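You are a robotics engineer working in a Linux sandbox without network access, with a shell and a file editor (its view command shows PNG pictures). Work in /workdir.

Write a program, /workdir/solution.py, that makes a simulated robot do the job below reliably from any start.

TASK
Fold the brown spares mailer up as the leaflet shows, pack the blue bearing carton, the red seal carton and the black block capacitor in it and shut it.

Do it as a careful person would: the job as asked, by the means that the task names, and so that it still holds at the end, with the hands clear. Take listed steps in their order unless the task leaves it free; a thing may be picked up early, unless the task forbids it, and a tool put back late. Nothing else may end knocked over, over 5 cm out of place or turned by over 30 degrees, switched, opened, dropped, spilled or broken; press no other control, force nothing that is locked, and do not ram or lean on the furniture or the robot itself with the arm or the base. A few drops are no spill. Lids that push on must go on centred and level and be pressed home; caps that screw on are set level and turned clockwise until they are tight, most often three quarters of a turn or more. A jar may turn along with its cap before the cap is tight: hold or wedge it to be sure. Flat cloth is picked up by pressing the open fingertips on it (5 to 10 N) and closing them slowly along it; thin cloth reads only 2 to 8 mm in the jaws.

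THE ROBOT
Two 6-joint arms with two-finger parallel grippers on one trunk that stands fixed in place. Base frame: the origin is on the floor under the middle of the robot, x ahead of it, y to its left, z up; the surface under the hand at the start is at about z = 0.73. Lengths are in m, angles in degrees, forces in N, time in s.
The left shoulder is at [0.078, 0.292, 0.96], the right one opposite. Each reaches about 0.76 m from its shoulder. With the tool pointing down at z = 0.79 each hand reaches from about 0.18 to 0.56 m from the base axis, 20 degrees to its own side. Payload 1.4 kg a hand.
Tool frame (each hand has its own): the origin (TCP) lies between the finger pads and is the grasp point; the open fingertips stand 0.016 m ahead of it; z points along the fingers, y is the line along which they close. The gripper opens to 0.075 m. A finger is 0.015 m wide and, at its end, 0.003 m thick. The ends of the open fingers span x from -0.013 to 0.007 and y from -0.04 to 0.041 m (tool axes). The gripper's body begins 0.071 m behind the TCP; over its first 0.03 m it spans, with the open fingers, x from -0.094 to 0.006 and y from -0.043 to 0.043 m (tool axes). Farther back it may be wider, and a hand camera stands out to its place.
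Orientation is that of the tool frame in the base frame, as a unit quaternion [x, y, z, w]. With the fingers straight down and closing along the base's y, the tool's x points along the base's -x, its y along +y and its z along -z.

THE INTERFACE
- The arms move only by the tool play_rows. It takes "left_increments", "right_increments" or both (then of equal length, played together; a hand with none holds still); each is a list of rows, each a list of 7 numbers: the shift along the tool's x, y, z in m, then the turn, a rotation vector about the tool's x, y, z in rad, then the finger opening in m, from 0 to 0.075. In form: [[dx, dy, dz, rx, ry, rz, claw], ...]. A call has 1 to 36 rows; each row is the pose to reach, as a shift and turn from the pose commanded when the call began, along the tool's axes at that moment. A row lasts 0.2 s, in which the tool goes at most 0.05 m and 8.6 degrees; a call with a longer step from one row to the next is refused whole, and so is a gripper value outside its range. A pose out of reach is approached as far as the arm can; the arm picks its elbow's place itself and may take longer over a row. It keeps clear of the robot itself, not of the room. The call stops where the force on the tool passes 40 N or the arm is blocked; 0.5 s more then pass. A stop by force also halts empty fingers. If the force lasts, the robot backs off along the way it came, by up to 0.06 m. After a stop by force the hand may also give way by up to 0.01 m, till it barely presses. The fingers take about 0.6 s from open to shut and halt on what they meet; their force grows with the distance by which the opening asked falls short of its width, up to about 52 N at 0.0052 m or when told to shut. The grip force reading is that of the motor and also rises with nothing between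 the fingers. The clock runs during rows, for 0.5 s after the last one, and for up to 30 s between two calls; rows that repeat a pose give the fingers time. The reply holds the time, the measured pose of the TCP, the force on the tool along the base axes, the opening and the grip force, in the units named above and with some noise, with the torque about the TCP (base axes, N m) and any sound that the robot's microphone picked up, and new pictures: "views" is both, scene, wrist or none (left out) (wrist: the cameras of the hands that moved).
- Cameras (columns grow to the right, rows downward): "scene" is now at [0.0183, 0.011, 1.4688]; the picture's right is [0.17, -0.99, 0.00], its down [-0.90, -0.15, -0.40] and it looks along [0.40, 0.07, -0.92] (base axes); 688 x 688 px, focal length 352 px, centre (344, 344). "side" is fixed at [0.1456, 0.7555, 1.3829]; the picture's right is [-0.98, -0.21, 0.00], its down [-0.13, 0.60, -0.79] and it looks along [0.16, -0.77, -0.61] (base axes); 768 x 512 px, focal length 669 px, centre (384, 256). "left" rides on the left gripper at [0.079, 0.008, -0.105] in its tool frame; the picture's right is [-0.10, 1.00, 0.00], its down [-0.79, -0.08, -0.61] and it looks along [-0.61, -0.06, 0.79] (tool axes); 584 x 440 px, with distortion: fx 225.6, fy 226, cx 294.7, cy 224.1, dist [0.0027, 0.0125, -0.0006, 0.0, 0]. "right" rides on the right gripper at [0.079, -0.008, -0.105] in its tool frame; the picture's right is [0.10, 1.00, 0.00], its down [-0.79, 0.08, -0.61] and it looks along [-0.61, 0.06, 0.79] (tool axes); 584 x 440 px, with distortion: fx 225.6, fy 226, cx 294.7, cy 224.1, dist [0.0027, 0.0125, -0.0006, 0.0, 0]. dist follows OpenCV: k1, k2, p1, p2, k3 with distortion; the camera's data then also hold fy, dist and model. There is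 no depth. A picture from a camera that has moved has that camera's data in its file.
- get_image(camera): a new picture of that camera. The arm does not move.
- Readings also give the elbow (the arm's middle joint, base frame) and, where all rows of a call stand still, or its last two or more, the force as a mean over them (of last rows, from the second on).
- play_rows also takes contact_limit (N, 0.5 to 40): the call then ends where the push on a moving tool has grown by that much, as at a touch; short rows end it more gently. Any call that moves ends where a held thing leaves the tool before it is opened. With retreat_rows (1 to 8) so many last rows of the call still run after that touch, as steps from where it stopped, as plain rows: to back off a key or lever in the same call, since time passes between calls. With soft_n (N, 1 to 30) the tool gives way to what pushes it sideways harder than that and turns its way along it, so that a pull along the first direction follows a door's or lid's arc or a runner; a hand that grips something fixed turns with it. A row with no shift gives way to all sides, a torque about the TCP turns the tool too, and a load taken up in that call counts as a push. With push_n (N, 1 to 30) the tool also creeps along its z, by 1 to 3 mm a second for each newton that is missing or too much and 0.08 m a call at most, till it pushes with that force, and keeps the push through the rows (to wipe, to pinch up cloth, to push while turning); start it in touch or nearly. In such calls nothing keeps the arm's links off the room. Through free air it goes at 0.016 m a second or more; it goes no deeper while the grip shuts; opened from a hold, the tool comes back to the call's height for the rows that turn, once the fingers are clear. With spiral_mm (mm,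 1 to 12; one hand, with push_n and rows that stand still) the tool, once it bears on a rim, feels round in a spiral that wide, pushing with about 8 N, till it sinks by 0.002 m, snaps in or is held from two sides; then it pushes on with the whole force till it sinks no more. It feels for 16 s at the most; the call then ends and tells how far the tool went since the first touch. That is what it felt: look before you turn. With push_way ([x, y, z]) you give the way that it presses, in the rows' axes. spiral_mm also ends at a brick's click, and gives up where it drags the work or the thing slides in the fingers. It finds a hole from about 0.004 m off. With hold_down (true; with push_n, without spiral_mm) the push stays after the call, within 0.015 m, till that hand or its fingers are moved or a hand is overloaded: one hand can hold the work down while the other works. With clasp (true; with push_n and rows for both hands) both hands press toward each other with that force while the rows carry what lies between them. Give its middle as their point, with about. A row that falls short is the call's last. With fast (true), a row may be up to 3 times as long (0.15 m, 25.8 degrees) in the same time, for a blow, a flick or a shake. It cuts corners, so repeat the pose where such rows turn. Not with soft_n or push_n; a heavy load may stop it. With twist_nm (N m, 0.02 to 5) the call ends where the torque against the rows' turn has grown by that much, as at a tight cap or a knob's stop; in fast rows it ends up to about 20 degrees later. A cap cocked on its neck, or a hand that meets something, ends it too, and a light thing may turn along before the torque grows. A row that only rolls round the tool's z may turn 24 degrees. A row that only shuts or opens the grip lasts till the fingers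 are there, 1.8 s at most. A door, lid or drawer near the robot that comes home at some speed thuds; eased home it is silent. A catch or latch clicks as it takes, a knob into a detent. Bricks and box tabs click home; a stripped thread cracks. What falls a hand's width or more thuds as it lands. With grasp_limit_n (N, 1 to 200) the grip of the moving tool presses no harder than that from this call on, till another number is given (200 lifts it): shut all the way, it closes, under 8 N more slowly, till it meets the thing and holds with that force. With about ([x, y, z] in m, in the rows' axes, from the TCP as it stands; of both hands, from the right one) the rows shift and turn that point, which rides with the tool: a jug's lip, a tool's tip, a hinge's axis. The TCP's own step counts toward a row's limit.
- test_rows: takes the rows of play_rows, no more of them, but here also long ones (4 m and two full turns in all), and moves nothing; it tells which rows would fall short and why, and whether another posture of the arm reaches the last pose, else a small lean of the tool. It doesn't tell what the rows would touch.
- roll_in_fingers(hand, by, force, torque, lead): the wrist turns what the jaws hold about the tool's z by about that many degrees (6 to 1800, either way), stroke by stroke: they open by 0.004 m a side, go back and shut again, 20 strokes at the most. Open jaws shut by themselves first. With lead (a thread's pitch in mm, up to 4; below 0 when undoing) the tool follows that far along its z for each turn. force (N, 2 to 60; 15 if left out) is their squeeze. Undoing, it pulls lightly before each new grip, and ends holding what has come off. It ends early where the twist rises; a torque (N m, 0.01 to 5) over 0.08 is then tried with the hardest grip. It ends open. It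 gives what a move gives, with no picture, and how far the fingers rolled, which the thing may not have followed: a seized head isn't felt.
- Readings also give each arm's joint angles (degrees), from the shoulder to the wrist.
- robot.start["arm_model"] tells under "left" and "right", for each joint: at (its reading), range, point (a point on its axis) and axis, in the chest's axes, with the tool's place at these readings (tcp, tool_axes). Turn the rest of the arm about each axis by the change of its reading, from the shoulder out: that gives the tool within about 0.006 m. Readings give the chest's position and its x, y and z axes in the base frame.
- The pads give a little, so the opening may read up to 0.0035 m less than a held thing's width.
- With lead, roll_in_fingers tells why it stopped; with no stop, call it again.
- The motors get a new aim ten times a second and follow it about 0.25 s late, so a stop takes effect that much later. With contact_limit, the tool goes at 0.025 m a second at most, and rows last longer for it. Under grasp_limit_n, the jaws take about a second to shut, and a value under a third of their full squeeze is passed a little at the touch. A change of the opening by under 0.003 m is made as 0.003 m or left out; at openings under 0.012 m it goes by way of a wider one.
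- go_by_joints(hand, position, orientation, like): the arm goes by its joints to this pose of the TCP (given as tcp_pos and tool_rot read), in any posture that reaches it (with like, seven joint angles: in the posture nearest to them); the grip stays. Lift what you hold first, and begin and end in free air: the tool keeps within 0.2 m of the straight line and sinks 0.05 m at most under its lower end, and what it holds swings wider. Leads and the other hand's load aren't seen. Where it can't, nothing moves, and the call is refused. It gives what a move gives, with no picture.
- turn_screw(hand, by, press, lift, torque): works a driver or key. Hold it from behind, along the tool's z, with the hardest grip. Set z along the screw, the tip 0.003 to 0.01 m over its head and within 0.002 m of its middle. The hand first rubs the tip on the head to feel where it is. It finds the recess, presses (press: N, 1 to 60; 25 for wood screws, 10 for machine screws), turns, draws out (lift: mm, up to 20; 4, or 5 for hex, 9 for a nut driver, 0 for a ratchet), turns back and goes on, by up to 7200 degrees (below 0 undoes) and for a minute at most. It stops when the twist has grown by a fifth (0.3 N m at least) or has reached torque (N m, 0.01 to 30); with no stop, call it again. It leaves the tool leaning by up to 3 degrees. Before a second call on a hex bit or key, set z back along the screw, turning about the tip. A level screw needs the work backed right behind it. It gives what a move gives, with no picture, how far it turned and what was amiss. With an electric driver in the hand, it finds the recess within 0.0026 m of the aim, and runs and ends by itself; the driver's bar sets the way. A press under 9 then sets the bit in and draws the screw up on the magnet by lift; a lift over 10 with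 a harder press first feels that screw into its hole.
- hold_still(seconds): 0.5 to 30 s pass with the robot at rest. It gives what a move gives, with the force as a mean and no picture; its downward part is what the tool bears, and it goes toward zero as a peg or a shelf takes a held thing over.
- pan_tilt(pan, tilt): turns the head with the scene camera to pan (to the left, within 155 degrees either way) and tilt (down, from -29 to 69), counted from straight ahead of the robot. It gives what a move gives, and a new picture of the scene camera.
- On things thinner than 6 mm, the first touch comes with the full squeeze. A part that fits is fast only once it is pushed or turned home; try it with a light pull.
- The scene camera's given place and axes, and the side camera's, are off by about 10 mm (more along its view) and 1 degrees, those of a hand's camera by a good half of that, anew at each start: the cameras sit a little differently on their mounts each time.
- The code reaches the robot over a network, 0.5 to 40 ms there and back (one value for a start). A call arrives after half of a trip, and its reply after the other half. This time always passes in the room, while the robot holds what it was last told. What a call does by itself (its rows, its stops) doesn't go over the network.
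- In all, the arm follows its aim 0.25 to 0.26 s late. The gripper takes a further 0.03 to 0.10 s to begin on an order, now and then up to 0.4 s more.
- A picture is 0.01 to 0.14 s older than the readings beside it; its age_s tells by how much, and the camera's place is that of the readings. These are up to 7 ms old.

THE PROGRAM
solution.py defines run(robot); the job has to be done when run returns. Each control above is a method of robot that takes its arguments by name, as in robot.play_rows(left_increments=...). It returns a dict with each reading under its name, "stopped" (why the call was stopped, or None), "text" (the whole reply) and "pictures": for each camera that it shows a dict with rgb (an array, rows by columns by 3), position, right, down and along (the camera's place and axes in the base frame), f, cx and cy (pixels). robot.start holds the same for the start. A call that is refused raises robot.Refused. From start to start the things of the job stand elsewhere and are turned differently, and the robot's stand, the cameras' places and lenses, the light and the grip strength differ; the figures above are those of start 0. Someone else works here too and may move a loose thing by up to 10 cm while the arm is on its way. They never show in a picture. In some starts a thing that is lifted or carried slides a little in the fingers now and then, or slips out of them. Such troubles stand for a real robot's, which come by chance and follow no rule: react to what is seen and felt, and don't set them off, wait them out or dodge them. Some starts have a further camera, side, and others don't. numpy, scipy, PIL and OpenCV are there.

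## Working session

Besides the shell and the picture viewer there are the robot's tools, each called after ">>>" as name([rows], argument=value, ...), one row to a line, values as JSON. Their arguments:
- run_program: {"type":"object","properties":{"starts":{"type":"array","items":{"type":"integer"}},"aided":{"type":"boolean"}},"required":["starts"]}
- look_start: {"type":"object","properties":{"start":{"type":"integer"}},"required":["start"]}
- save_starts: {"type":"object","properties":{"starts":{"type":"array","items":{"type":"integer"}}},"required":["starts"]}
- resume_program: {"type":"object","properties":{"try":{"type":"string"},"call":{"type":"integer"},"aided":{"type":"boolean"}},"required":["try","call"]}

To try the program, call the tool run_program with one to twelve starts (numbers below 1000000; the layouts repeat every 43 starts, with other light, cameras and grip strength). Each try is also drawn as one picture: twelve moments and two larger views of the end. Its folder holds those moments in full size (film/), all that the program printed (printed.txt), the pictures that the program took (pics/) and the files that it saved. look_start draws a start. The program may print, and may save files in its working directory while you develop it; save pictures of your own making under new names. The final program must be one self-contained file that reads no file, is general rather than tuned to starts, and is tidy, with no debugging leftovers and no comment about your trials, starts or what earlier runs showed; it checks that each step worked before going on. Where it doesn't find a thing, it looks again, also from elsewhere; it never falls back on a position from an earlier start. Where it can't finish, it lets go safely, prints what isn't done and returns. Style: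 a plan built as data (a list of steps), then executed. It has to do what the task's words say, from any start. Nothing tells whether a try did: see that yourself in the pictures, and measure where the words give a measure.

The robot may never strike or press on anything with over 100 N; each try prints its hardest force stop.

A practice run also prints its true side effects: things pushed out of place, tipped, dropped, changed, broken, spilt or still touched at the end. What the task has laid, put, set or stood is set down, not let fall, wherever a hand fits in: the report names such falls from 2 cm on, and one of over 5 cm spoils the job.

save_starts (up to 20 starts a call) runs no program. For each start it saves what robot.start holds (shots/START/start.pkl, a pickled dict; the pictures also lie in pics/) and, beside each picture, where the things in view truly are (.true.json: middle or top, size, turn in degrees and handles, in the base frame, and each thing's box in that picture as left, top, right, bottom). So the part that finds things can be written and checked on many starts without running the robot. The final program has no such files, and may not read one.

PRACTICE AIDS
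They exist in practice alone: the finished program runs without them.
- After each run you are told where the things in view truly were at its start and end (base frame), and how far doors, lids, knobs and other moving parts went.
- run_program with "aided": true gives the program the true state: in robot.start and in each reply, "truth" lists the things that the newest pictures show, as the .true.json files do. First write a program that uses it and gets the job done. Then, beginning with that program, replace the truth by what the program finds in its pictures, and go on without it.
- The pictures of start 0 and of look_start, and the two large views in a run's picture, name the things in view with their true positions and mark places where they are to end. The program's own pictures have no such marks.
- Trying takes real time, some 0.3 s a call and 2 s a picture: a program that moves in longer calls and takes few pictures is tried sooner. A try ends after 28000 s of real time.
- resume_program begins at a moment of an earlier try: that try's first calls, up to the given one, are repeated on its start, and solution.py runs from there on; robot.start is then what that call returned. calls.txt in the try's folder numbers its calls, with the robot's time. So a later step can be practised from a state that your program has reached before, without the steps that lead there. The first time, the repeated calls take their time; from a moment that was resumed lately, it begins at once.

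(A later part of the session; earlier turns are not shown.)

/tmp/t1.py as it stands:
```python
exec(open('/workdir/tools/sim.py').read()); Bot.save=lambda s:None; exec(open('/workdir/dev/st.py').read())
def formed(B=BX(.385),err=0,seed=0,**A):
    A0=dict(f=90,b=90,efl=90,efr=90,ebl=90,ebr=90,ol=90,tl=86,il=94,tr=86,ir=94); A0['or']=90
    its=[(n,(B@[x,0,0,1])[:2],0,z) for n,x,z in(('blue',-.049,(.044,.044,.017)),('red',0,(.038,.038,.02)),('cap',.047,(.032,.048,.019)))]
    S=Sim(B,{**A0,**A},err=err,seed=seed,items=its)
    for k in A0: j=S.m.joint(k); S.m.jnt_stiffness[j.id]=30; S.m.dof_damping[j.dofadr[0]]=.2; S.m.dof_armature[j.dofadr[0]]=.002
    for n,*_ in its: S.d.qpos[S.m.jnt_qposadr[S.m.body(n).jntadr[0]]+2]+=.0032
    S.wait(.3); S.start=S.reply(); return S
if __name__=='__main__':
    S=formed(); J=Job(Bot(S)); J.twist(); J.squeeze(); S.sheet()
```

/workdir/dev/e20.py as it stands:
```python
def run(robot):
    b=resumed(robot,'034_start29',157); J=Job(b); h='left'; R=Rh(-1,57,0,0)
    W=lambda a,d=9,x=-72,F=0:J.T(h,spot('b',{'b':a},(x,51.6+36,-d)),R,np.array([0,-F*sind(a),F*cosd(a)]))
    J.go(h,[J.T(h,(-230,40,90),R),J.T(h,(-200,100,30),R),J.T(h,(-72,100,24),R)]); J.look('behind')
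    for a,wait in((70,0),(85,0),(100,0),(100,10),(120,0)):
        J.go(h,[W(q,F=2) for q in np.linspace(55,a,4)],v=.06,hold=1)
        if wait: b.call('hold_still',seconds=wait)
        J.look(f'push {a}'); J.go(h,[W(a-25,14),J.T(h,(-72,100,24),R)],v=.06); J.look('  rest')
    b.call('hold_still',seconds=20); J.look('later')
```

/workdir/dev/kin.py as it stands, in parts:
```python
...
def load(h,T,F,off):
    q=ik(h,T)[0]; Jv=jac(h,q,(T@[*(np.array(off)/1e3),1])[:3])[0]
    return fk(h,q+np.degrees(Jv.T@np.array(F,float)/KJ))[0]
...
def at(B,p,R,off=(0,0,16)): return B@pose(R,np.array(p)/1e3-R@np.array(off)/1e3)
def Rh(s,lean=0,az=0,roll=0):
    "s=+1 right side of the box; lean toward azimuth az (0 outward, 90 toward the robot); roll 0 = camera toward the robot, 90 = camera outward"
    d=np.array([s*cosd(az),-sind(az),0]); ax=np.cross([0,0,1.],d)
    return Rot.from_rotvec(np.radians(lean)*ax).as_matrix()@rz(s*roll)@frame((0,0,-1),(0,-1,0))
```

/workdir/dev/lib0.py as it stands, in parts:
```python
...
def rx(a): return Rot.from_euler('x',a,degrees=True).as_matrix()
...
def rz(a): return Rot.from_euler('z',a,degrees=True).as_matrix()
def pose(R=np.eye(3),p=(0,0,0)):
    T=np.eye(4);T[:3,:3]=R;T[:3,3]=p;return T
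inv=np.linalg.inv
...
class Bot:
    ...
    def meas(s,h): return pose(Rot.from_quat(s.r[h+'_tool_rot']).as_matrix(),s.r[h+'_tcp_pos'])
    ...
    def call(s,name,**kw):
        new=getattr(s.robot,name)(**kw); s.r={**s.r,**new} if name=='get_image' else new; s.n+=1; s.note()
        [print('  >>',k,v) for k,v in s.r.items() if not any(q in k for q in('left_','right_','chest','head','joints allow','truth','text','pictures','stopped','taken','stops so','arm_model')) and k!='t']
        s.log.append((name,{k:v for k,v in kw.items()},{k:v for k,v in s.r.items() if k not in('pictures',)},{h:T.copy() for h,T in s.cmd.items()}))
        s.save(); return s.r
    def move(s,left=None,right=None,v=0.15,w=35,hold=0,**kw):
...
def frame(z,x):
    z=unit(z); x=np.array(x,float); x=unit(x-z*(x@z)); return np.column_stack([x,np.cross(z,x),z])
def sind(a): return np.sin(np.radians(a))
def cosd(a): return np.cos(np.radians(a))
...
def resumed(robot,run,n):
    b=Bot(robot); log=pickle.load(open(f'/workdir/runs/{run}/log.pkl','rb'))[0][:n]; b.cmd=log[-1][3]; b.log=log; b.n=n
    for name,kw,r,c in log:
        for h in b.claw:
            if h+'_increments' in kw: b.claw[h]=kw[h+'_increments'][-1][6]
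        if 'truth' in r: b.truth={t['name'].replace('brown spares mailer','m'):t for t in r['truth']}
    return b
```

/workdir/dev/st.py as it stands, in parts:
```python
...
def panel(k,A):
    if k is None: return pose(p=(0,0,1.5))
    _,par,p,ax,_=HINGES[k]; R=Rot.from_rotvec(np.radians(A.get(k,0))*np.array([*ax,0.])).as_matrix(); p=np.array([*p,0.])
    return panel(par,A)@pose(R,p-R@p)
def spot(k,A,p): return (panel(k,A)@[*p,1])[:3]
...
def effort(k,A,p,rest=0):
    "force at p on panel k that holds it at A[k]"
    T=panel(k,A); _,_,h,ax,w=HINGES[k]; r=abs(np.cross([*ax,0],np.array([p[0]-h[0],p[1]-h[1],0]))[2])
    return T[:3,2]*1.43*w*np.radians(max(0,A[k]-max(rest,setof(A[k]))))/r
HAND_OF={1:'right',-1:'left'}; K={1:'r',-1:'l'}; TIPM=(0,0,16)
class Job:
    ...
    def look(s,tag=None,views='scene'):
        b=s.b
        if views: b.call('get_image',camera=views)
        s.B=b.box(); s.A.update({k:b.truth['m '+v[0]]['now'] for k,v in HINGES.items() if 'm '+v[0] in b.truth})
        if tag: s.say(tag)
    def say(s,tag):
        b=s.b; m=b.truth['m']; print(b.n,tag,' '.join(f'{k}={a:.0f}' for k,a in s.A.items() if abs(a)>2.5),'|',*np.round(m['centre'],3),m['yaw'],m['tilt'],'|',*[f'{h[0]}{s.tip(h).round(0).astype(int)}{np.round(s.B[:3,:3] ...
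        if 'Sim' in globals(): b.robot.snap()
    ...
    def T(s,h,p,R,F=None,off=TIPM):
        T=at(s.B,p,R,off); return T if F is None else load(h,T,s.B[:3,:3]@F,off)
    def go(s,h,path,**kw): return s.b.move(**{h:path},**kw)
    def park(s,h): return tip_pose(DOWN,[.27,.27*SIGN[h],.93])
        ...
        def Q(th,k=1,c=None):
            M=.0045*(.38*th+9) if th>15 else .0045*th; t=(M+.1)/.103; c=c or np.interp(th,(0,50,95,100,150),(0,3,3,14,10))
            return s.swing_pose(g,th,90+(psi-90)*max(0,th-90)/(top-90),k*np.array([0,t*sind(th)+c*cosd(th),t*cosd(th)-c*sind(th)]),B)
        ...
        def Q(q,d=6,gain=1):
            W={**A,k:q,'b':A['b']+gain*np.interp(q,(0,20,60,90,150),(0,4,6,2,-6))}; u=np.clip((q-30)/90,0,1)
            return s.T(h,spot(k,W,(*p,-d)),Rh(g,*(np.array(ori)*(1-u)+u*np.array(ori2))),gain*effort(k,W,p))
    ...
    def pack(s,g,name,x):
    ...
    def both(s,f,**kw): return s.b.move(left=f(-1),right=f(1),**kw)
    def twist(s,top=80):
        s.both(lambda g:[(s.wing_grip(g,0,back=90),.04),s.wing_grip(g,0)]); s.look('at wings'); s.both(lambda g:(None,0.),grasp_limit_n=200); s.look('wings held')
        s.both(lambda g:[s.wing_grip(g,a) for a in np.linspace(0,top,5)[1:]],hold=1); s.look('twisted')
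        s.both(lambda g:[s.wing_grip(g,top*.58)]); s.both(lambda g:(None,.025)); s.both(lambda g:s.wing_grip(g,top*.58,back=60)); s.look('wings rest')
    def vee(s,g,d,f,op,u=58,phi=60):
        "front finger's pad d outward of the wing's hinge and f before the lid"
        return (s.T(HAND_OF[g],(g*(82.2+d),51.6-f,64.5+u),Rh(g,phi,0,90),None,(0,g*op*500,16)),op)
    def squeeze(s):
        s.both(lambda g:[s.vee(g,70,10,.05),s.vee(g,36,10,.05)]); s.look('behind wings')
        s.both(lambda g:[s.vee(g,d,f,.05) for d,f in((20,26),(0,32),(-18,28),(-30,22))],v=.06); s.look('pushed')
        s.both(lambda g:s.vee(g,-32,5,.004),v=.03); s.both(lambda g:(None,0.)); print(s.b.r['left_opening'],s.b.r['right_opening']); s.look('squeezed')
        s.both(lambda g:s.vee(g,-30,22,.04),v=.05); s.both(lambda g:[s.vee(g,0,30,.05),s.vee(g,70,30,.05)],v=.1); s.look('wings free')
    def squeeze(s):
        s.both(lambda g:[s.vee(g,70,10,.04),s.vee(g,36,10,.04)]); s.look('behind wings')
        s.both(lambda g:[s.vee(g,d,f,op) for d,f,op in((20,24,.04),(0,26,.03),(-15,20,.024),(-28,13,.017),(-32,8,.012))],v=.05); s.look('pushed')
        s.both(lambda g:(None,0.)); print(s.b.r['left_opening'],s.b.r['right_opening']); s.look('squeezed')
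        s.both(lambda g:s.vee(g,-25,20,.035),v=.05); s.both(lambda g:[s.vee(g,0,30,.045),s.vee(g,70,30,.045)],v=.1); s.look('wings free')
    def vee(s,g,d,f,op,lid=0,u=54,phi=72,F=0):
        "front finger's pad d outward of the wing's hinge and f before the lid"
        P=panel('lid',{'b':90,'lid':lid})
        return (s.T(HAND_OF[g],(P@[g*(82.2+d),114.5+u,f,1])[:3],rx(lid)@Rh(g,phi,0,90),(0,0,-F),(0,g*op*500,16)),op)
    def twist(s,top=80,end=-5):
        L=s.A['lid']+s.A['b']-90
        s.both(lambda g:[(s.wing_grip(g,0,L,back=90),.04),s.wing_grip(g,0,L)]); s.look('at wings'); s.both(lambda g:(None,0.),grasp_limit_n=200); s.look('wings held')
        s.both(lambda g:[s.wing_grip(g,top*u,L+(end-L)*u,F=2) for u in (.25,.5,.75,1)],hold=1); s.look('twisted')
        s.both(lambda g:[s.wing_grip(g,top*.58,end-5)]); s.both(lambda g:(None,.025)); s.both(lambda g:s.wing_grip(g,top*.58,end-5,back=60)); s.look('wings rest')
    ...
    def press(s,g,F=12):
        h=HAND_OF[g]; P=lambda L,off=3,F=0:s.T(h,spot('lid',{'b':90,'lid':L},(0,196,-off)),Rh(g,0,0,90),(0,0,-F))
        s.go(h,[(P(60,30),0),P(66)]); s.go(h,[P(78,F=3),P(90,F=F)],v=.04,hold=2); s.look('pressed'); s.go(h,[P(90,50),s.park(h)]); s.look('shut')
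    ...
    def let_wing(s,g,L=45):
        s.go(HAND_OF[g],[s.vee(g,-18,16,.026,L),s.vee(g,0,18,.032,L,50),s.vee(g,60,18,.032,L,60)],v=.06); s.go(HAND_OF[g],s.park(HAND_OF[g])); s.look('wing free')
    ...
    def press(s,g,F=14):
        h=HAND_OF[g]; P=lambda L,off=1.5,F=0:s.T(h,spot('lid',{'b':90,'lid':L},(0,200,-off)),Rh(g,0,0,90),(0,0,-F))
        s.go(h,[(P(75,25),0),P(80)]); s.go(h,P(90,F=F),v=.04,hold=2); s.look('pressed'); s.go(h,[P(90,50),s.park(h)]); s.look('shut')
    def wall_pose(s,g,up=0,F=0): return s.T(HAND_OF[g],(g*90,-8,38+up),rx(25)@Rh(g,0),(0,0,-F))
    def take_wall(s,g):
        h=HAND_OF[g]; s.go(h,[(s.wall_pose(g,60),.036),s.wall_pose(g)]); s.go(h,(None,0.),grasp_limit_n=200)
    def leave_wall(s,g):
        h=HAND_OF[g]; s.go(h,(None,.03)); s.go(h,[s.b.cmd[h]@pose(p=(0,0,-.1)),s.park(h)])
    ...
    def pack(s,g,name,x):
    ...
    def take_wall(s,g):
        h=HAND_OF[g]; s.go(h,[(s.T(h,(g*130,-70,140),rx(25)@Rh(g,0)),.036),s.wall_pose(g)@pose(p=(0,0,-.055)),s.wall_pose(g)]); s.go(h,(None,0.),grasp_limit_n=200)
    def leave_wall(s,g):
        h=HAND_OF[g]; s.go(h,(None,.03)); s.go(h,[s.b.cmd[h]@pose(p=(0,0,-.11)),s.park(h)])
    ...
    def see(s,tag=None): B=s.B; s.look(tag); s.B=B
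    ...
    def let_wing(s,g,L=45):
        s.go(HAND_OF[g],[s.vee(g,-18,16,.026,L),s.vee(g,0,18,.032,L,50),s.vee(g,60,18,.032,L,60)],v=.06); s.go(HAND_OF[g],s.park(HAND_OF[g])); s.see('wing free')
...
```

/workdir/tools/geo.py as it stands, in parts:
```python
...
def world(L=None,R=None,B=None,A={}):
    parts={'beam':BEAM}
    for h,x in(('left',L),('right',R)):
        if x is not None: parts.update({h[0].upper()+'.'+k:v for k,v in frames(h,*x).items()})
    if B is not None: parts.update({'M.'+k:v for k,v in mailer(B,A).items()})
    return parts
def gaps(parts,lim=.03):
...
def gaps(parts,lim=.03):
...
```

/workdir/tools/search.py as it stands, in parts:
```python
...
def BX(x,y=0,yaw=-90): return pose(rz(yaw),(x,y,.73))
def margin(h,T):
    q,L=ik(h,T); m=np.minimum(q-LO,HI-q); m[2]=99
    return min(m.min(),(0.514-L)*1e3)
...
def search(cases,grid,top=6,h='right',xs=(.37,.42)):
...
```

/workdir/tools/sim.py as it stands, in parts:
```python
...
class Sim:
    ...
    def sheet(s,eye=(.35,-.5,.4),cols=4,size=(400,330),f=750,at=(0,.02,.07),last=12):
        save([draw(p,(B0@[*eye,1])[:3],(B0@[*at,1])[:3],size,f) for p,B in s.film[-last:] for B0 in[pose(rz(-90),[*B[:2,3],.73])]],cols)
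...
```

```bash
cd /workdir && cat >> dev/st.py <<'E'
    def on_tuck(s,g,lid,tuck,tilt,r=40,off=4,rest=0):
        A={'b':90,'lid':lid,'tuck':tuck}
        return s.T(HAND_OF[g],spot('tuck',A,(g*18,214+r,-off)),rx(tilt)@Rh(g,38,0,90),effort('tuck',A,(0,214+r),rest))
    def on_lid(s,g,lid,u=65,off=6,F=(0,0,0),x=22,lean=40):
        return s.T(HAND_OF[g],spot('lid',{'b':90,'lid':lid},(g*x,114.5+u,-off)),Rh(g,lean,0,90),F)
    def tuck_in(s,g,L=45):
        h=HAND_OF[g]; o=HAND_OF[-g]; H=s.b.cmd[o]
        s.go(h,[(s.on_tuck(g,L,0,10,off=60),0),s.on_tuck(g,L,0,10,off=12)]); s.see('over tuck')
        def stroke(S,rest=0): s.b.move(**{h:[s.on_tuck(g,L,q,tl,rest=rest) for q,tl in S],o:[load(o,H,s.B[:3,:3]@(effort('tuck',{'b':90,'lid':L,'tuck':q},(0,254),rest)*[0,-.7,0]),TIPM) for q,*_ in S]},v=.06)
        stroke(((20,10),(45,10),(70,12),(90,15),(110,20),(128,22))); s.see('tuck deep')
        stroke(((105,20),(82,15)),66); s.see('tuck back')
        s.go(o,[s.vee(-g,-18,16,.026,L),s.vee(-g,0,18,.032,L,50),s.vee(-g,60,18,.032,L,60)],v=.06); s.see('wing free')
        s.go(o,[(s.T(o,(-g*150,10,160),Rh(-g,50,0,90)),0),s.on_lid(-g,L,off=50),s.on_lid(-g,L)]); s.see('on lid')
        for L,q,r in((46,102,40),(48,120,38),(57,120,35),(66,116,30)):
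            s.b.move(**{h:s.on_tuck(g,L,q,22,r,rest=66),o:s.on_lid(-g,L,F=(0,-2.5,-2))},v=.05); s.see(f'lid {L} {q}')
        s.b.move(**{h:[s.T(h,(g*18,-62,90),rx(22)@Rh(g,38,0,90)),s.T(h,(g*100,-80,150),rx(22)@Rh(g,38,0,90)),s.park(h)],o:s.on_lid(-g,L+2,F=(0,0,-3))}); s.see('tuck free')
        s.go(o,[s.on_lid(-g,78,F=(0,0,-5)),s.on_lid(-g,88,F=(0,0,-8))],v=.04); s.see('down'); s.go(o,pose(p=(0,0,.04))@s.b.cmd[o]); s.look('off')
E
cat > /tmp/t3.py <<'E'
exec(open('/tmp/t1.py').read().split('if __name__')[0])
S=formed(); J=Job(Bot(S)); J.twist(); J.squeeze(); J.let_wing(-1); J.tuck_in(-1); J.press(1); S.sheet(last=12)
E
python3 /tmp/t3.py 2>&1 | sed 's/f=90 b=90//; s/e[fb][lr]=9. //g; s/[oti][lr]=[89]. //g' | cut -c1-200 | tail -16
```

```text
19 lid forward  lid=47 wl=180 wr=180 | 0.381 0.006 0.732 -90 2 | l[-53  24  93][-3 -2  4] r[65 23 94][0 0 6] L.fm0|lid:22 L.fm0|wl:17 L.fm1|lid:25 L.fm1|wl:15 L.fp0|lid:26 L.fp0|wl:14 L.fp1|lid:24 L.f
22 wing free  lid=45 wl=94 wr=180 | 0.382 0.007 0.731 -90 0 | l[-262 -112  200][0 0 0] r[65 21 94][ 0 -1  3] L.fm0|wl:5 L.fm1|wl:1 L.fp0|lid:7 L.fp1|lid:2 L.fp1|wl:1 R.fm0|lid:28 R.fm0|wr:13 R.fm1|lid
24 over tuck  lid=45 wl=94 wr=179 | 0.381 0.007 0.731 -90 0 | l[-11 -35 171][0 0 1] r[64 22 94][ 0 -1  3] R.fm0|lid:28 R.fm0|wr:10 R.fm1|lid:18 R.fm1|wr:11 R.fp0|lid:26 R.fp0|wr:13 R.fp1|lid:19 R.fp1|
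26 tuck deep  lid=58 tuck=126 wl=94 wr=179 | 0.376 0.005 0.742 -92 13 | l[ -8 -17 100][ 1 -6  0] r[64 33 92][-1  5  4] L.fm0|tuck:4 L.fp0|tuck:7 R.fm0|lid:31 R.fm0|wr:14 R.fm1|lid:17 R.fm1|wr:11 R.fp0
28 tuck back  lid=53 tuck=87 wl=94 wr=180 | 0.372 0.007 0.738 -90 8 | l[-10 -43 113][-1 -2  2] r[64 30 94][1 0 3] L.fp0|tuck:6 R.fm0|lid:31 R.fm0|wr:13 R.fm1|lid:18 R.fm1|wr:13 R.fp0|lid:17 R.fp0|wr:1
30 wing free  lid=45 tuck=80 wl=94 wr=94 | 0.393 0.022 0.731 -92 0 | l[  4 -61 113][-1 -1  0] r[164   5 105][1 0 0] L.fp0|tuck:2 R.fm0|lid:10 R.fm0|wr:2 R.fp0|wr:9
32 on lid  lid=48 tuck=75 wl=94 wr=94 | 0.395 0.027 0.731 -95 0 | l[ 13 -61 113][-2  0  0] r[ 49   6 115][0 1 0] L.fp0|tuck:1 R.fp0|lid:2
34 lid 46 102  lid=56 tuck=79 wl=94 wr=94 | 0.402 0.025 0.731 -100 0 | l[ 13 -55 102][-1 -1  1] r[ 52  -7 111][-1  1  0] L.fp0|tuck:3 R.fp0|lid:3
36 lid 48 120  lid=61 tuck=75 wl=94 wr=94 | 0.419 0.018 0.731 -108 0 | l[ 15 -53 100][ 0 -2  0] r[ 51 -19 109][2 1 0] L.fp0|tuck:3 R.fp0|lid:3
38 lid 57 120  lid=68 tuck=71 wl=94 wr=94 | 0.422 0.016 0.731 -110 0 | l[ 17 -55  93][-2 -2  0] r[ 53 -27 102][0 0 2] L.fp0|tuck:2 R.fp0|lid:3
40 lid 66 116  lid=73 tuck=69 wl=94 wr=94 | 0.422 0.016 0.731 -112 0 | l[ 20 -55  87][-1 -1  0] r[ 55 -31  95][0 1 1] L.fp0|tuck:2 R.fp0|lid:2
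42 tuck free  lid=59 tuck=67 wl=94 wr=94 | 0.393 0.021 0.731 -120 0 | l[-154 -231  200][-1  1  0] r[44 11 94][1 0 1] L.fp0|tuck:2 R.fp0|lid:4
44 down  lid=83 tuck=64 wl=94 wr=94 | 0.391 0.023 0.731 -121 0 | l[-149 -231  200][ 0  0 -2] r[44 10 74][-2  1  6] R.fm0|lid:5 R.fp0|lid:9
46 off  lid=47 tuck=67 wl=94 wr=94 | 0.381 0.019 0.731 -123 0 | l[-150 -230  200][ 0 -1  0] r[ 52  16 103][0 1 1] R.fp0|lid:6
49 pressed f=91 b=91 lid=86 tuck=50 wl=94 wr=94 | 0.38 0.026 0.731 -125 0 | l[-137 -230  200][0 1 1] r[  3 -27  69][-1  1 19] R.fm0|lid:7 R.fp0|lid:14
51 shut  lid=46 tuck=67 wl=94 wr=94 | 0.379 0.033 0.731 -125 0 | l[-132 -225  200][0 1 0] r[310  85 200][0 0 0] R.fm0|lid:5 R.fp0|lid:11
```

```bash
cd /workdir && cat >> dev/st.py <<'E'
    def let_wings(s,L=45):
        s.both(lambda g:[s.vee(g,-22,18,.024,L),s.vee(g,-8,24,.031,L-4,48),s.vee(g,10,24,.036,L-8,52),s.vee(g,60,20,.036,L-8,60)],v=.06); s.both(lambda g:s.park(HAND_OF[g])); s.look('wings free')
    def on_tuck(s,g,lid,tuck,tilt,r=40,off=4,rest=0,ff=1):
        A={'b':90,'lid':lid,'tuck':tuck}; N=effort('tuck',A,(0,214+r),rest)
        return s.T(HAND_OF[g],spot('tuck',A,(0,214+r,-off)),rx(tilt)@Rh(g,25,0,90),ff*N)
    def stop_pose(s,g,F=0,y=60,z=45): return s.T(HAND_OF[g],(0,y,z),rx(-3)@Rh(g,18,0,90),(0,-F,0))
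    def tuck_steps(s,g,S,rest=0,**kw):
        s.b.move(**{HAND_OF[g]:[s.on_tuck(g,L,q,tl,r,rest=rest) for L,q,tl,r in S],HAND_OF[-g]:[s.stop_pose(-g,max(0,.8*effort('tuck',{'b':90,'lid':L,'tuck':q},(0,214+r),rest)[1])) for L,q,tl,r in S]},v=.06,**kw)
    def tuck_fold(s,g):
        h=HAND_OF[g]; o=HAND_OF[-g]; L=s.A['lid']+s.A['b']-90
        s.b.move(**{h:[(s.T(h,(g*60,-10,260),Rh(g,25,0,90)),0),s.on_tuck(g,L,0,5,44,off=14)],o:(s.T(o,(-g*150,90,130),Rh(-g,25,0,90)),0)}); s.see('over tuck')
        s.go(h,[s.on_tuck(g,a,0,8,44,ff=0) for a in np.linspace(L,72,4)[1:]],v=.1); s.see('lid low')
        s.go(o,[s.stop_pose(-g,0,80,90),s.stop_pose(-g,0,72),s.stop_pose(-g)]); s.see('stop')
        s.tuck_steps(g,((82,12,10,44),(80,35,12,44),(76,60,15,43),(72,85,20,42))); s.see('tuck down')
        s.go(h,[s.on_tuck(g,55,60,15,44,off=12,ff=0),s.on_tuck(g,42,45,10,34,off=25,ff=0)]); s.look('tuck rest')
    def tuck_in(s,g):
        h=HAND_OF[g]; o=HAND_OF[-g]; L=s.A['lid']+s.A['b']-90; t=s.A['tuck']
        s.b.move(**{h:s.on_tuck(g,L,t,10,34,off=8,ff=0),o:s.stop_pose(-g)})
        s.tuck_steps(g,((L+6,t+15,10,34),(48,85,14,34),(46,105,18,34),(45,126,22,34)),t); s.see('tuck pushed')
        s.tuck_steps(g,((55,124,22,33),(65,120,22,32)),t); s.see('tuck low')
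        s.b.move(**{h:[s.T(h,(0,-56,80),rx(22)@Rh(g,25,0,90)),s.T(h,(0,-75,90),rx(22)@Rh(g,25,0,90)),s.T(h,(0,-70,150),Rh(g,15,0,90))],o:[s.stop_pose(-g),s.stop_pose(-g,0,75),s.stop_pose(-g,0,80,130),s.park(o)]}); s.look('tuck free')
    def press(s,g,F=14):
        h=HAND_OF[g]; P=lambda L,off=1.5,F=0:s.T(h,spot('lid',{'b':90,'lid':L},(0,198,-off)),Rh(g,0,0,90),(0,0,-F))
        s.go(h,[(P(60,25),0),P(64)]); s.go(h,[P(78,F=3),P(90,F=F)],v=.04,hold=2); s.look('pressed'); s.go(h,[P(90,50),s.park(h)]); s.look('shut')
E
cat > /tmp/t3.py <<'E'
exec(open('/tmp/t1.py').read().split('if __name__')[0])
S=formed(); J=Job(Bot(S)); J.twist(); J.squeeze(); J.let_wings(); J.tuck_fold(-1); J.tuck_in(-1); J.press(-1); S.sheet(last=12,eye=(.5,-.2,.25))
E
python3 /tmp/t3.py 2>&1 | sed 's/f=90 b=90//; s/e[fb][lr]=9. //g; s/[oti][lr]=[89]. //g' | cut -c1-200 | tail -16
```

```text
  >> right hand out of reach row 6 (array([ 37.0578,  76.7005,  13.76  ,  84.0647,  72.5742, -62.6273]), np.float64(0.5163000000000065))
STOP None [('right hand out of reach', 'row 6 (array([ 37.0578,  76.7005,  13.76  ,  84.0647,  72.5742, -62.6273]), np.float64(0.5163000000000065))')]
  >> right hand out of reach row 6 (array([ 37.0578,  76.7005,  13.76  ,  84.0647,  72.5742, -62.6273]), np.float64(0.5163000000000065))
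28 stop  lid=68 tuck=11 wl=94 wr=94 | 0.399 0.025 0.731 -78 0 | l[  4 -85 114][-1  0  1] r[33 74 96][ 1 -1 -1] L.fm0|tuck:2
30 tuck down  lid=86 tuck=46 wl=94 wr=94 | 0.4 0.029 0.731 -79 0 | l[  7 -70  57][-1 -5  2] r[ 9 58 45][1 4 1] L.fm0|tuck:2 L.fp0|tuck:6 R.fp0|b:8
32 tuck rest  lid=48 tuck=20 wl=94 wr=94 | 0.39 0.027 0.731 -80 0 | l[-12 -58 158][-13 -10  -1] r[18 57 45][12 11  1] L.fm0|tuck:1 L.fp0|tuck:5 L.m5|R.fore:111 L.plate|R.fore:23 R.fp0|b:6
35 tuck pushed  lid=48 tuck=20 wl=94 wr=94 | 0.377 0.026 0.731 -84 0 | l[ 17  19 132][-27 -10  15] r[16 57 37][ 27   9 -15] L.fm0|lid:9 L.fm0|tuck:1 L.fp0|R.plate:14 L.m5|R.fore:60 L.plate|R.fore:30 R
STOP force []
37 tuck low  lid=48 tuck=20 wl=94 wr=94 | 0.377 0.027 0.731 -84 0 | l[ 19  19 130][0 1 0] r[18 58 36][-1  0  0] L.fp0|R.plate:20 L.m5|R.fore:49
STOP force []
39 tuck free  lid=60 tuck=20 wl=94 wr=94 | 0.345 0.027 0.731 -86 0 | l[  9 -26 114][0 1 1] r[  0 118  77][0 0 0] L.fm0|lid:2 L.m5|R.fore:141
STOP force []
STOP force []
42 pressed  lid=51 tuck=21 wl=94 wr=94 | 0.334 0.032 0.731 -88 0 | l[-38 -53 139][-20 -13  10] r[ 13 134  71][ 20  13 -10] L.fm0|lid:1 L.fm0|tuck:2 L.m5|R.fore:88
STOP force []
44 shut  lid=48 tuck=20 wl=94 wr=94 | 0.335 0.033 0.731 -88 0 | l[-49 -62 150][-23 -18   9] r[ 16 135  70][ 24  17 -11] L.m5|R.fore:72
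```

```bash
cd /workdir && cat > /tmp/t4.py <<'E'
exec(open('/workdir/tools/search.py').read()); exec(open('/workdir/dev/st.py').read())
A0=dict(f=90,b=90,efl=90,efr=90,ebl=90,ebr=90,ol=90,tl=86,il=94,tr=86,ir=94,wl=88,wr=88); A0['or']=90
out=[]
for lL,azL,lR,tR,xR,y0 in itertools.product((30,40,50),(0,),(25,35,45,55),(-6,0),(0,12),(0,-.03)):
    B=BX(.385,y0); w=(99,); jm=99
    R=at(B,(xR,61,50),rx(tR)@Rh(1,lR,0,90)); jm=min(margin('right',R),margin('right',at(B,(xR+30,75,90),rx(tR)@Rh(1,lR,0,90))))
    for L,q,tl in((46,70,12),(45,126,22),(65,120,22)):
        A={**A0,'lid':L,'tuck':q}; T=at(B,spot('tuck',A,(0,248,-4)),rx(tl)@Rh(-1,lL,0,90)); jm=min(jm,margin('left',T))
        g=gaps(world((T,0),(R,0),B,A),.03); g={k:v for k,v in g.items() if not(k[0][2]=='f' and k[0][-1] in'01' and k[1] in('M.tuck','M.b','M.lid') and k[0][3]!='o')}
        k=min(g,key=g.get); w=min(w,(round(g[k]*1e3),L,*k))
    out.append((min(w[0],jm*2),w,round(jm),(lL,lR,tR,xR,y0)))
for o in sorted(out,reverse=True)[:12]: print(o)
E
python3 /tmp/t4.py
```

```text
(7, (7, 65, 'L.fm0', 'M.f'), 43, (30, 25, 0, 12, -0.03))
(7, (7, 65, 'L.fm0', 'M.f'), 43, (30, 25, 0, 0, -0.03))
(7, (7, 65, 'L.fm0', 'M.f'), 42, (30, 35, -6, 12, 0))
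(7, (7, 65, 'L.fm0', 'M.f'), 42, (30, 35, -6, 0, 0))
(7, (7, 65, 'L.fm0', 'M.f'), 42, (30, 25, 0, 12, 0))
(7, (7, 65, 'L.fm0', 'M.f'), 42, (30, 25, 0, 0, 0))
(7, (7, 65, 'L.fm0', 'M.f'), 41, (30, 35, -6, 12, -0.03))
(7, (7, 65, 'L.fm0', 'M.f'), 41, (30, 35, -6, 0, -0.03))
(7, (7, 65, 'L.fm0', 'M.f'), 33, (30, 25, -6, 12, -0.03))
(7, (7, 65, 'L.fm0', 'M.f'), 33, (30, 25, -6, 0, -0.03))
(7, (7, 65, 'L.fm0', 'M.f'), 32, (30, 25, -6, 12, 0))
(7, (7, 65, 'L.fm0', 'M.f'), 32, (30, 25, -6, 0, 0))
```

```bash
cd /workdir && cat >> dev/st.py <<'E'
    def on_tuck(s,g,lid,tuck,tilt,r=40,off=4,rest=0,ff=1):
        A={'b':90,'lid':lid,'tuck':tuck}; N=effort('tuck',A,(0,214+r),rest)
        return s.T(HAND_OF[g],spot('tuck',A,(0,214+r,-off)),rx(tilt)@Rh(g,36,0,90),ff*N)
    def stop_pose(s,g,F=0,y=60,z=50,x=3): return s.T(HAND_OF[g],(g*x,y,z),rx(-4)@Rh(g,35,0,90),(0,-F,0))
    def tuck_grip(s,g,lid,tuck,back=0,F=0,lean=35):
        A={'b':90,'lid':lid,'tuck':tuck}; R=rx(lid+tuck)@Rh(g,lean,0,90)
        return s.T(HAND_OF[g],spot('tuck',A,(g*42,242,0))-back*R[:,2],R,F if F else None)
    def tuck_twist(s,g,top=100,lid=-15):
        h=HAND_OF[g]; s.go(h,[(s.tuck_grip(g,0,0,70),.05),s.tuck_grip(g,0,0)]); s.go(h,(None,0.),grasp_limit_n=200); s.see('tuck held')
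        s.go(h,[s.tuck_grip(g,lid*u,top*u,F=(0,1.6*u,0)) for u in (.2,.4,.6,.8,1)],hold=1); s.see('tuck twisted')
        s.go(h,[s.tuck_grip(g,lid*.5,top*.8),s.tuck_grip(g,2,top*.55)]); s.go(h,(None,.03)); s.go(h,[s.tuck_grip(g,2,top*.55,60),s.park(h)]); s.see('tuck rest')
    def wing_grip(s,g,a,lid=0,d=30,u=56,phi=58,back=0,F=0):
        P=panel('w'+K[g],{'b':90,'lid':lid,'w'+K[g]:a}); Q=rx(max(0,-lid))@P[:3,:3]; z=Q@[-g*sind(phi),-cosd(phi),0]; x=Q@[g*cosd(phi),-sind(phi),0]
        return s.T(HAND_OF[g],(P@[g*(82.2+d),114.5+u,0,1])[:3]-back*z,frame(z,x),(0,0,-F))
    def tuck_in(s,g):
        h=HAND_OF[g]; o=HAND_OF[-g]; L=s.A['lid']+s.A['b']-90; t=s.A['tuck']
        s.b.move(**{h:[(s.T(h,(g*60,-60,230),rx(14)@Rh(g,36,0,90)),0),s.on_tuck(g,L,t,14,34,off=16,ff=0)],o:(s.stop_pose(-g,0,75,110,130),0)}); s.see('over tuck')
        s.go(h,[s.on_tuck(g,(L+50)/2,t+4,14,34,rest=t),s.on_tuck(g,52,t+10,14,34,rest=t)],v=.08); s.see('lid low')
        s.go(o,[s.stop_pose(-g,0,74,55,30),s.stop_pose(-g)]); s.see('stop')
        s.tuck_steps(g,((50,85,16,34),(47,105,19,34),(45,126,22,34)),t); s.see('tuck pushed')
        s.tuck_steps(g,((55,124,22,33),(65,120,22,32)),t); s.see('tuck low'); R=rx(22)@Rh(g,36,0,90)
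        s.b.move(**{h:[s.T(h,(0,-56,80),R),s.T(h,(0,-75,90),R),s.T(h,(g*40,-75,140),R)],o:[s.stop_pose(-g),s.stop_pose(-g,0,72),s.stop_pose(-g,0,75,110,130),s.park(o)]}); s.look('tuck free')
E
cat > /tmp/t3.py <<'E'
exec(open('/tmp/t1.py').read().split('if __name__')[0])
S=formed(); J=Job(Bot(S)); J.take_wall(1); J.go('right',J.wall_pose(1,0,8)); J.tuck_twist(-1); J.leave_wall(1); J.look(); J.twist(); J.squeeze(50); J.let_wings(50); J.tuck_in(-1); J.press(-1); S.sheet(last=12,eye=(.5,-.2,.25))
E
python3 /tmp/t3.py 2>&1 | sed 's/f=90 b=90//; s/e[fb][lr]=9. //g; s/[oti][lr]=[89]. //g; s/[LR].f[mp][0-3]|\(lid\|w[lr]\|[oi]r\):[0-9]* *//g' | cut -c1-220
```

```text
7 tuck held  | 0.387 0.0 0.733 -90 1 | l[-38  50 194][ 1 -1  2] r[ 90 -12  37][1 0 7] L.fm0|tuck:44 L.fm1|tuck:44 L.fp0|tuck:38 L.fp1|tuck:45 
  >> left hand out of reach row 15 (array([ 43.3429,  38.9472, 151.0711, -96.0192,  98.7419, -86.5617]), np.float64(0.18823553558410014))
STOP None [('left hand out of reach', 'row 15 (array([ 43.3429,  38.9472, 151.0711, -96.0192,  98.7419, -86.5617]), np.float64(0.18823553558410014))')]
  >> left hand out of reach row 15 (array([ 43.3429,  38.9472, 151.0711, -96.0192,  98.7419, -86.5617]), np.float64(0.18823553558410014))
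9 tuck twisted f=90 b=89 lid=-15 tuck=92 | 0.39 -0.002 0.734 -91 3 | l[-42  43 172][-1 -5  8] r[ 90 -15  37][ 0  0 12] L.fm0|tuck:60 L.fm1|tuck:46 L.fp0|tuck:35 L.fp1|tuck:43 R.bump|tuck:5 R.plate|tuck:38
13 tuck rest  tuck=48 | 0.384 -0.0 0.731 -90 0 | l[-271 -117  199][ 0  0 -1] r[ 91 -12  35][-1 -1  3] L.fm0|tuck:41 L.fm1|tuck:34 L.fp0|tuck:36 L.fp1|tuck:41 R.bump|tuck:9 R.plate|tuck:28
18 at wings  tuck=48 | 0.387 0.002 0.731 -87 0 | l[-114   53  116][ 0 -1  0] r[115  47 121][ 1 -1  0] R.plate|tuck:1
20 wings held  tuck=48 | 0.386 0.003 0.732 -89 1 | l[-117   52  115][-4 -2  1] r[115  51 122][3 2 2] 
22 twisted  lid=5 tuck=48 wl=80 wr=80 | 0.39 0.004 0.731 -89 0 | l[-89  12 111][ 0 -1 -1] r[ 88  15 119][1 0 1] 
26 wings rest  tuck=48 wl=41 wr=40 | 0.396 0.008 0.731 -88 0 | l[-137  -11  149][ 0  0 -1] r[141 -15 153][1 1 0] 
28 behind wings  tuck=48 wl=41 wr=40 | 0.398 0.009 0.731 -87 0 | l[-121   60  112][-1  0  0] r[120  57 117][ 1  0 -1] 
30 pushed  lid=4 tuck=48 wl=146 wr=135 | 0.404 0.013 0.731 -87 1 | l[-60  42 100][-7 -1  1] r[ 67  41 106][ 8 -1  2] 
0.0024 0.0021
32 squeezed  lid=4 tuck=48 wl=180 wr=180 | 0.397 0.014 0.731 -88 0 | l[-59  49 101][-8  0  0] r[ 66  49 107][6 1 1] 
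34 lid forward  lid=52 tuck=48 wl=180 wr=180 | 0.38 0.007 0.732 -89 1 | l[-58  25  87][-11  -2   4] r[67 20 91][5 0 7] 
37 wings free  lid=25 tuck=48 wl=94 wr=94 | 0.388 0.018 0.731 -81 0 | l[-268  -80  199][0 1 0] r[ 265 -161  200][-1  0  0] 
39 over tuck  lid=25 tuck=48 wl=94 wr=94 | 0.39 0.02 0.731 -80 0 | l[ -2 -18 175][1 0 0] r[134  71 110][0 0 0] 
41 lid low  lid=55 tuck=59 wl=94 wr=94 | 0.39 0.022 0.731 -80 0 | l[ -1 -61 113][-1  0  1] r[135  70 110][1 0 0] L.fm0|tuck:1 L.fp0|tuck:2
43 stop  lid=55 tuck=59 wl=94 wr=94 | 0.39 0.024 0.731 -81 0 | l[  2 -62 113][ 0 -1  0] r[ 9 59 50][0 1 0] L.fp0|tuck:2 R.fp0|b:5
45 tuck pushed  lid=50 tuck=127 wl=94 wr=94 | 0.395 0.028 0.731 -85 0 | l[  3 -30  98][-2 -7  3] r[ 8 57 51][0 6 0] L.fp0|tuck:8 R.fp0|b:9
47 tuck low  lid=67 tuck=120 wl=94 wr=94 | 0.396 0.029 0.731 -86 0 | l[  4 -41  72][-2 -6  2] r[ 9 56 51][0 6 2] L.fp0|tuck:7 R.fp0|b:10
49 tuck free  lid=67 tuck=104 wl=94 wr=94 | 0.394 0.03 0.731 -85 0 | l[-25 -84 137][1 1 1] r[ 288 -149  200][1 0 0] L.fp0|tuck:6 R.fp0|b:8
52 pressed  lid=93 tuck=86 wl=94 wr=123 | 0.392 0.033 0.731 -85 0 | l[ -3 -28  61][ 0  1 13] r[ 291 -148  200][0 0 0] 
54 shut  lid=87 tuck=92 wl=94 wr=94 | 0.394 0.036 0.731 -84 0 | l[-246 -101  199][0 1 0] r[ 291 -155  200][ 0 -1  0] 
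```

```bash
cd /workdir && cat >> dev/st.py <<'E'
    def wall_pose(s,g,up=0,F=0): return s.T(HAND_OF[g],(g*90,-20,40+up),rx(40)@Rh(g,0),(0,0,-F))
    def take_wall(s,g):
        h=HAND_OF[g]; s.go(h,[(s.T(h,(g*130,-80,130),rx(40)@Rh(g,0)),.036),s.wall_pose(g)@pose(p=(0,0,-.06)),s.wall_pose(g)]); s.go(h,(None,0.),grasp_limit_n=200)
    def tuck_twist(s,g,top=92,lid=-19):
        h=HAND_OF[g]; s.go(h,[(s.tuck_grip(g,0,0,70),.05),s.tuck_grip(g,0,0)]); s.go(h,(None,0.),grasp_limit_n=200); s.see('tuck held')
        s.go(h,[s.tuck_grip(g,lid*u,top*u,F=(0,1.6*u,0)) for u in (.2,.4,.6,.8,1)],hold=1); s.see('tuck twisted')
        s.go(h,[s.tuck_grip(g,lid*.6,top*.65),s.tuck_grip(g,6,top*.52)]); s.go(h,(None,.03)); s.go(h,[s.tuck_grip(g,2,top*.55,60),s.park(h)]); s.see('tuck rest')
    def turn(s,g,yaw,x=.385,y=0,keep=False):
        h=HAND_OF[g]; B=pose(rz(yaw),(x,y,.73)); T=s.b.meas(h); U=pose(p=(0,0,.003)); s.go(h,[U@T,U@B@inv(s.B)@T,B@inv(s.B)@T],v=.1)
        if not keep: s.leave_wall(g)
        s.look('turned')
E
cat > dev/e23.py <<'E'
def run(robot):
    b=resumed(robot,'044_start29',219); J=Job(b); h='left'; T=b.meas(h)
    J.go(h,(None,0.),grasp_limit_n=8,hold=2); J.go(h,load(h,pose(p=(0,0,-.004))@T,(0,0,-8),TIPM),v=.02,hold=2); J.look('drag'); J.leave_wall(-1)
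    J.turn(1,-58); J.pack(-1,'blue bearing carton',-49); J.pack(-1,'red seal carton',-2)
    J.take_wall(-1); J.turn(-1,-122); J.pack(1,'black block capacitor',47)
    J.take_wall(1); J.turn(1,-90,keep=True); J.go('right',J.wall_pose(1,0,6)); J.tuck_twist(-1); J.leave_wall(1); J.look()
    J.twist(); J.squeeze(50); J.let_wings(50); J.tuck_in(-1); J.press(-1); b.call('hold_still',seconds=10); J.look('later')
E
sed -i "s/print(b.n,tag,' '.join(f'{k}={a:.0f}' for k,a in s.A.items() if abs(a)>2.5)/print(b.n,tag,' '.join(f'{k}={a:.0f}' for k,a in s.A.items() if abs(a)>2.5 and (k in getattr(s,'only',s.A)))/" dev/st.py
sed -i "s/J=Job(b); h='left'/J=Job(b); J.only=('lid','tuck','wl','wr'); h='left'/" dev/e23.py
cat dev/lib0.py dev/kin.py dev/st.py dev/e23.py > solution.py
```

```text
(no output)
```

>>> resume_program(try="044_start29", call=219, aided=true)

```text
start 29: the program ran to its end; ended at 550 s after 107 calls; force stops 9, the hardest at 57 N; side effects: pk mailer on the floor; pk capacitor was dropped, not set down; pk seal was dropped, not set down; red seal carton was let fall 9 cm into its place; black block capacitor was let fall 81 cm into its place; picture: runs/046_start29/film.png
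truly, at the start (base frame, m): brown spares mailer middle [0.42, -0.002, 0.731], turned -89.0 degrees; blue bearing carton middle [0.528, 0.243, 0.738], turned 72.0 degrees; brown spares mailer inside top [0.424, -0.002, 0.733], turned -89.0 degrees; red seal carton middle [0.53, 0.33, 0.74], turned -118.0 degrees; black block capacitor middle [0.648, -0.285, 0.739], turned 131.0 degrees; brown spares mailer right front ear middle [0.341, -0.116, 0.731], turned to -0.0 degrees (shut 90.0, open 0.0); brown spares mailer right wall top middle [0.424, -0.161, 0.731], turned to -0.0 degrees (shut 90.0, open 0.0); brown spares mailer right outer wall middle [0.423, -0.127, 0.731], turned to -0.0 degrees (shut 90.0, open 0.0); brown spares mailer right inner wall middle [0.425, -0.195, 0.731], turned to -0.0 degrees (shut 90.0, open 0.0); brown spares mailer right back ear middle [0.504, -0.112, 0.731], turned to 0.0 degrees (shut 90.0, open 0.0); brown spares mailer front wall middle [0.337, -0.004, 0.731], turned to 0.0 degrees (shut 90.0, open 0.0); brown spares mailer back wall middle [0.503, 0.001, 0.731], turned to -0.0 degrees (shut 90.0, open 0.0); brown spares mailer right lid wing middle [0.587, -0.102, 0.731], turned to 0.0 degrees (shut 90.0, open 0.0); large former block middle [0.42, 0.49, 0.736], turned -8.0 degrees; brown spares mailer left front ear middle [0.335, 0.109, 0.731], turned to -0.0 degrees (shut 90.0, open 0.0); brown spares mailer lid middle [0.584, 0.003, 0.731], turned to -0.0 degrees (shut 90.0, open 0.0)
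truly, at the end (base frame, m): brown spares mailer middle [0.129, -0.309, 0.053], turned -145.0 degrees; blue bearing carton middle [0.338, 0.022, 0.738], turned 23.0 degrees; brown spares mailer inside top [0.13, -0.31, 0.049], turned -145.0 degrees; red seal carton middle [0.303, -0.101, 0.74], turned 144.0 degrees; black block capacitor middle [0.146, -0.42, 0.012], turned 66.0 degrees
truly, parts that move: brown spares mailer right front ear turns from 90 (shut) to 0 (open) degrees: -0 at the start, -0 to 89.9 on the way, 89.5 at the end; brown spares mailer right wall top turns from 90 (shut) to 0 (open) degrees: -0 at the start, -0 to 80.4 on the way, 79.5 at the end; brown spares mailer right outer wall turns from 90 (shut) to 0 (open) degrees: -0 at the start, -0 to 90.4 on the way, 89.6 at the end; brown spares mailer right inner wall turns from 90 (shut) to 0 (open) degrees: -0 at the start, -0 to 110.8 on the way, 99.7 at the end; brown spares mailer right back ear turns from 90 (shut) to 0 (open) degrees: 0 at the start, 0 to 0 on the way, 0 at the end; brown spares mailer front wall turns from 90 (shut) to 0 (open) degrees: 0 at the start, 0 to 89.1 on the way, 89.1 at the end; brown spares mailer back wall turns from 90 (shut) to 0 (open) degrees: -0 at the start, -0 to 90.5 on the way, 90.5 at the end; brown spares mailer right lid wing turns from 90 (shut) to 0 (open) degrees: 0 at the start, 0 to 0.3 on the way, 0.3 at the end
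 N
319 tuck free  | 0.129 -0.309 0.053 -145.0 90 | l[-164  -25  192][-3 -4  2] r[-56 -36 169][-6  4 12] 
  >> left hand out of reach, approached as far as the arm can row 3 (row 3: the arm would meet the other arm; short by 0.02 m and 6.0 degrees)
  >> hardest press of base, trunk or arm so far 45 N
STOP stopped in row 3 (left hand): the force on the tool passed its limit at 55 N (the readings are from after the stop) (hand on the other arm); the commanded pose is now the measured one [('left hand out of reach, approached as far as the arm can', 'row 3 (row 3: the arm would meet the other arm; short by 0.02 m and 6.0 degrees)')]
  >> left hand out of reach, approached as far as the arm can row 6 (row 6: the arm would meet the other arm; short by 0.003 m and 1.0 degrees)
  >> hardest press of base, trunk or arm so far 45 N
STOP stopped in row 6 (left hand): the force on the tool passed its limit at 46 N (the readings are from after the stop) (hand on the other arm); the commanded pose is now the measured one [('left hand out of reach, approached as far as the arm can', 'row 6 (row 6: the arm would meet the other arm; short by 0.003 m and 1.0 degrees)')]
  >> left hand out of reach, approached as far as the arm can row 6 (row 6: the arm would meet the other arm; short by 0.003 m and 1.0 degrees)
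  >> hardest press of base, trunk or arm so far 45 N
322 pressed  | 0.129 -0.309 0.053 -145.0 90 | l[-185  -27  203][-9 -2  8] r[-56 -34 169][-6  3  1] 
  >> left hand out of reach, approached as far as the arm can row 2 (row 2: the arm would meet the other arm; short by 0.017 m and 3.0 degrees)
  >> hardest press of base, trunk or arm so far 45 N
STOP stopped in row 3 (left hand): the force on the tool passed its limit at 45 N (the readings are from after the stop) (hand on the other arm); the commanded pose is now the measured one [('left hand out of reach, approached as far as the arm can', 'row 2 (row 2: the arm would meet the other arm; short by 0.017 m and 3.0 degrees)')]
  >> left hand out of reach, approached as far as the arm can row 2 (row 2: the arm would meet the other arm; short by 0.017 m and 3.0 degrees)
  >> hardest press of base, trunk or arm so far 45 N
324 shut  | 0.129 -0.309 0.053 -145.0 90 | l[-193  -27  208][-5 -1  5] r[-56 -34 169][-7  4  0] 
  >> hardest press of base, trunk or arm so far 45 N
  >> hardest press of base, trunk or arm so far 45 N
326 later  | 0.129 -0.309 0.053 -145.0 90 | l[-193  -27  208][-7 -3  8] r[-56 -34 169][-3  0  1]
```

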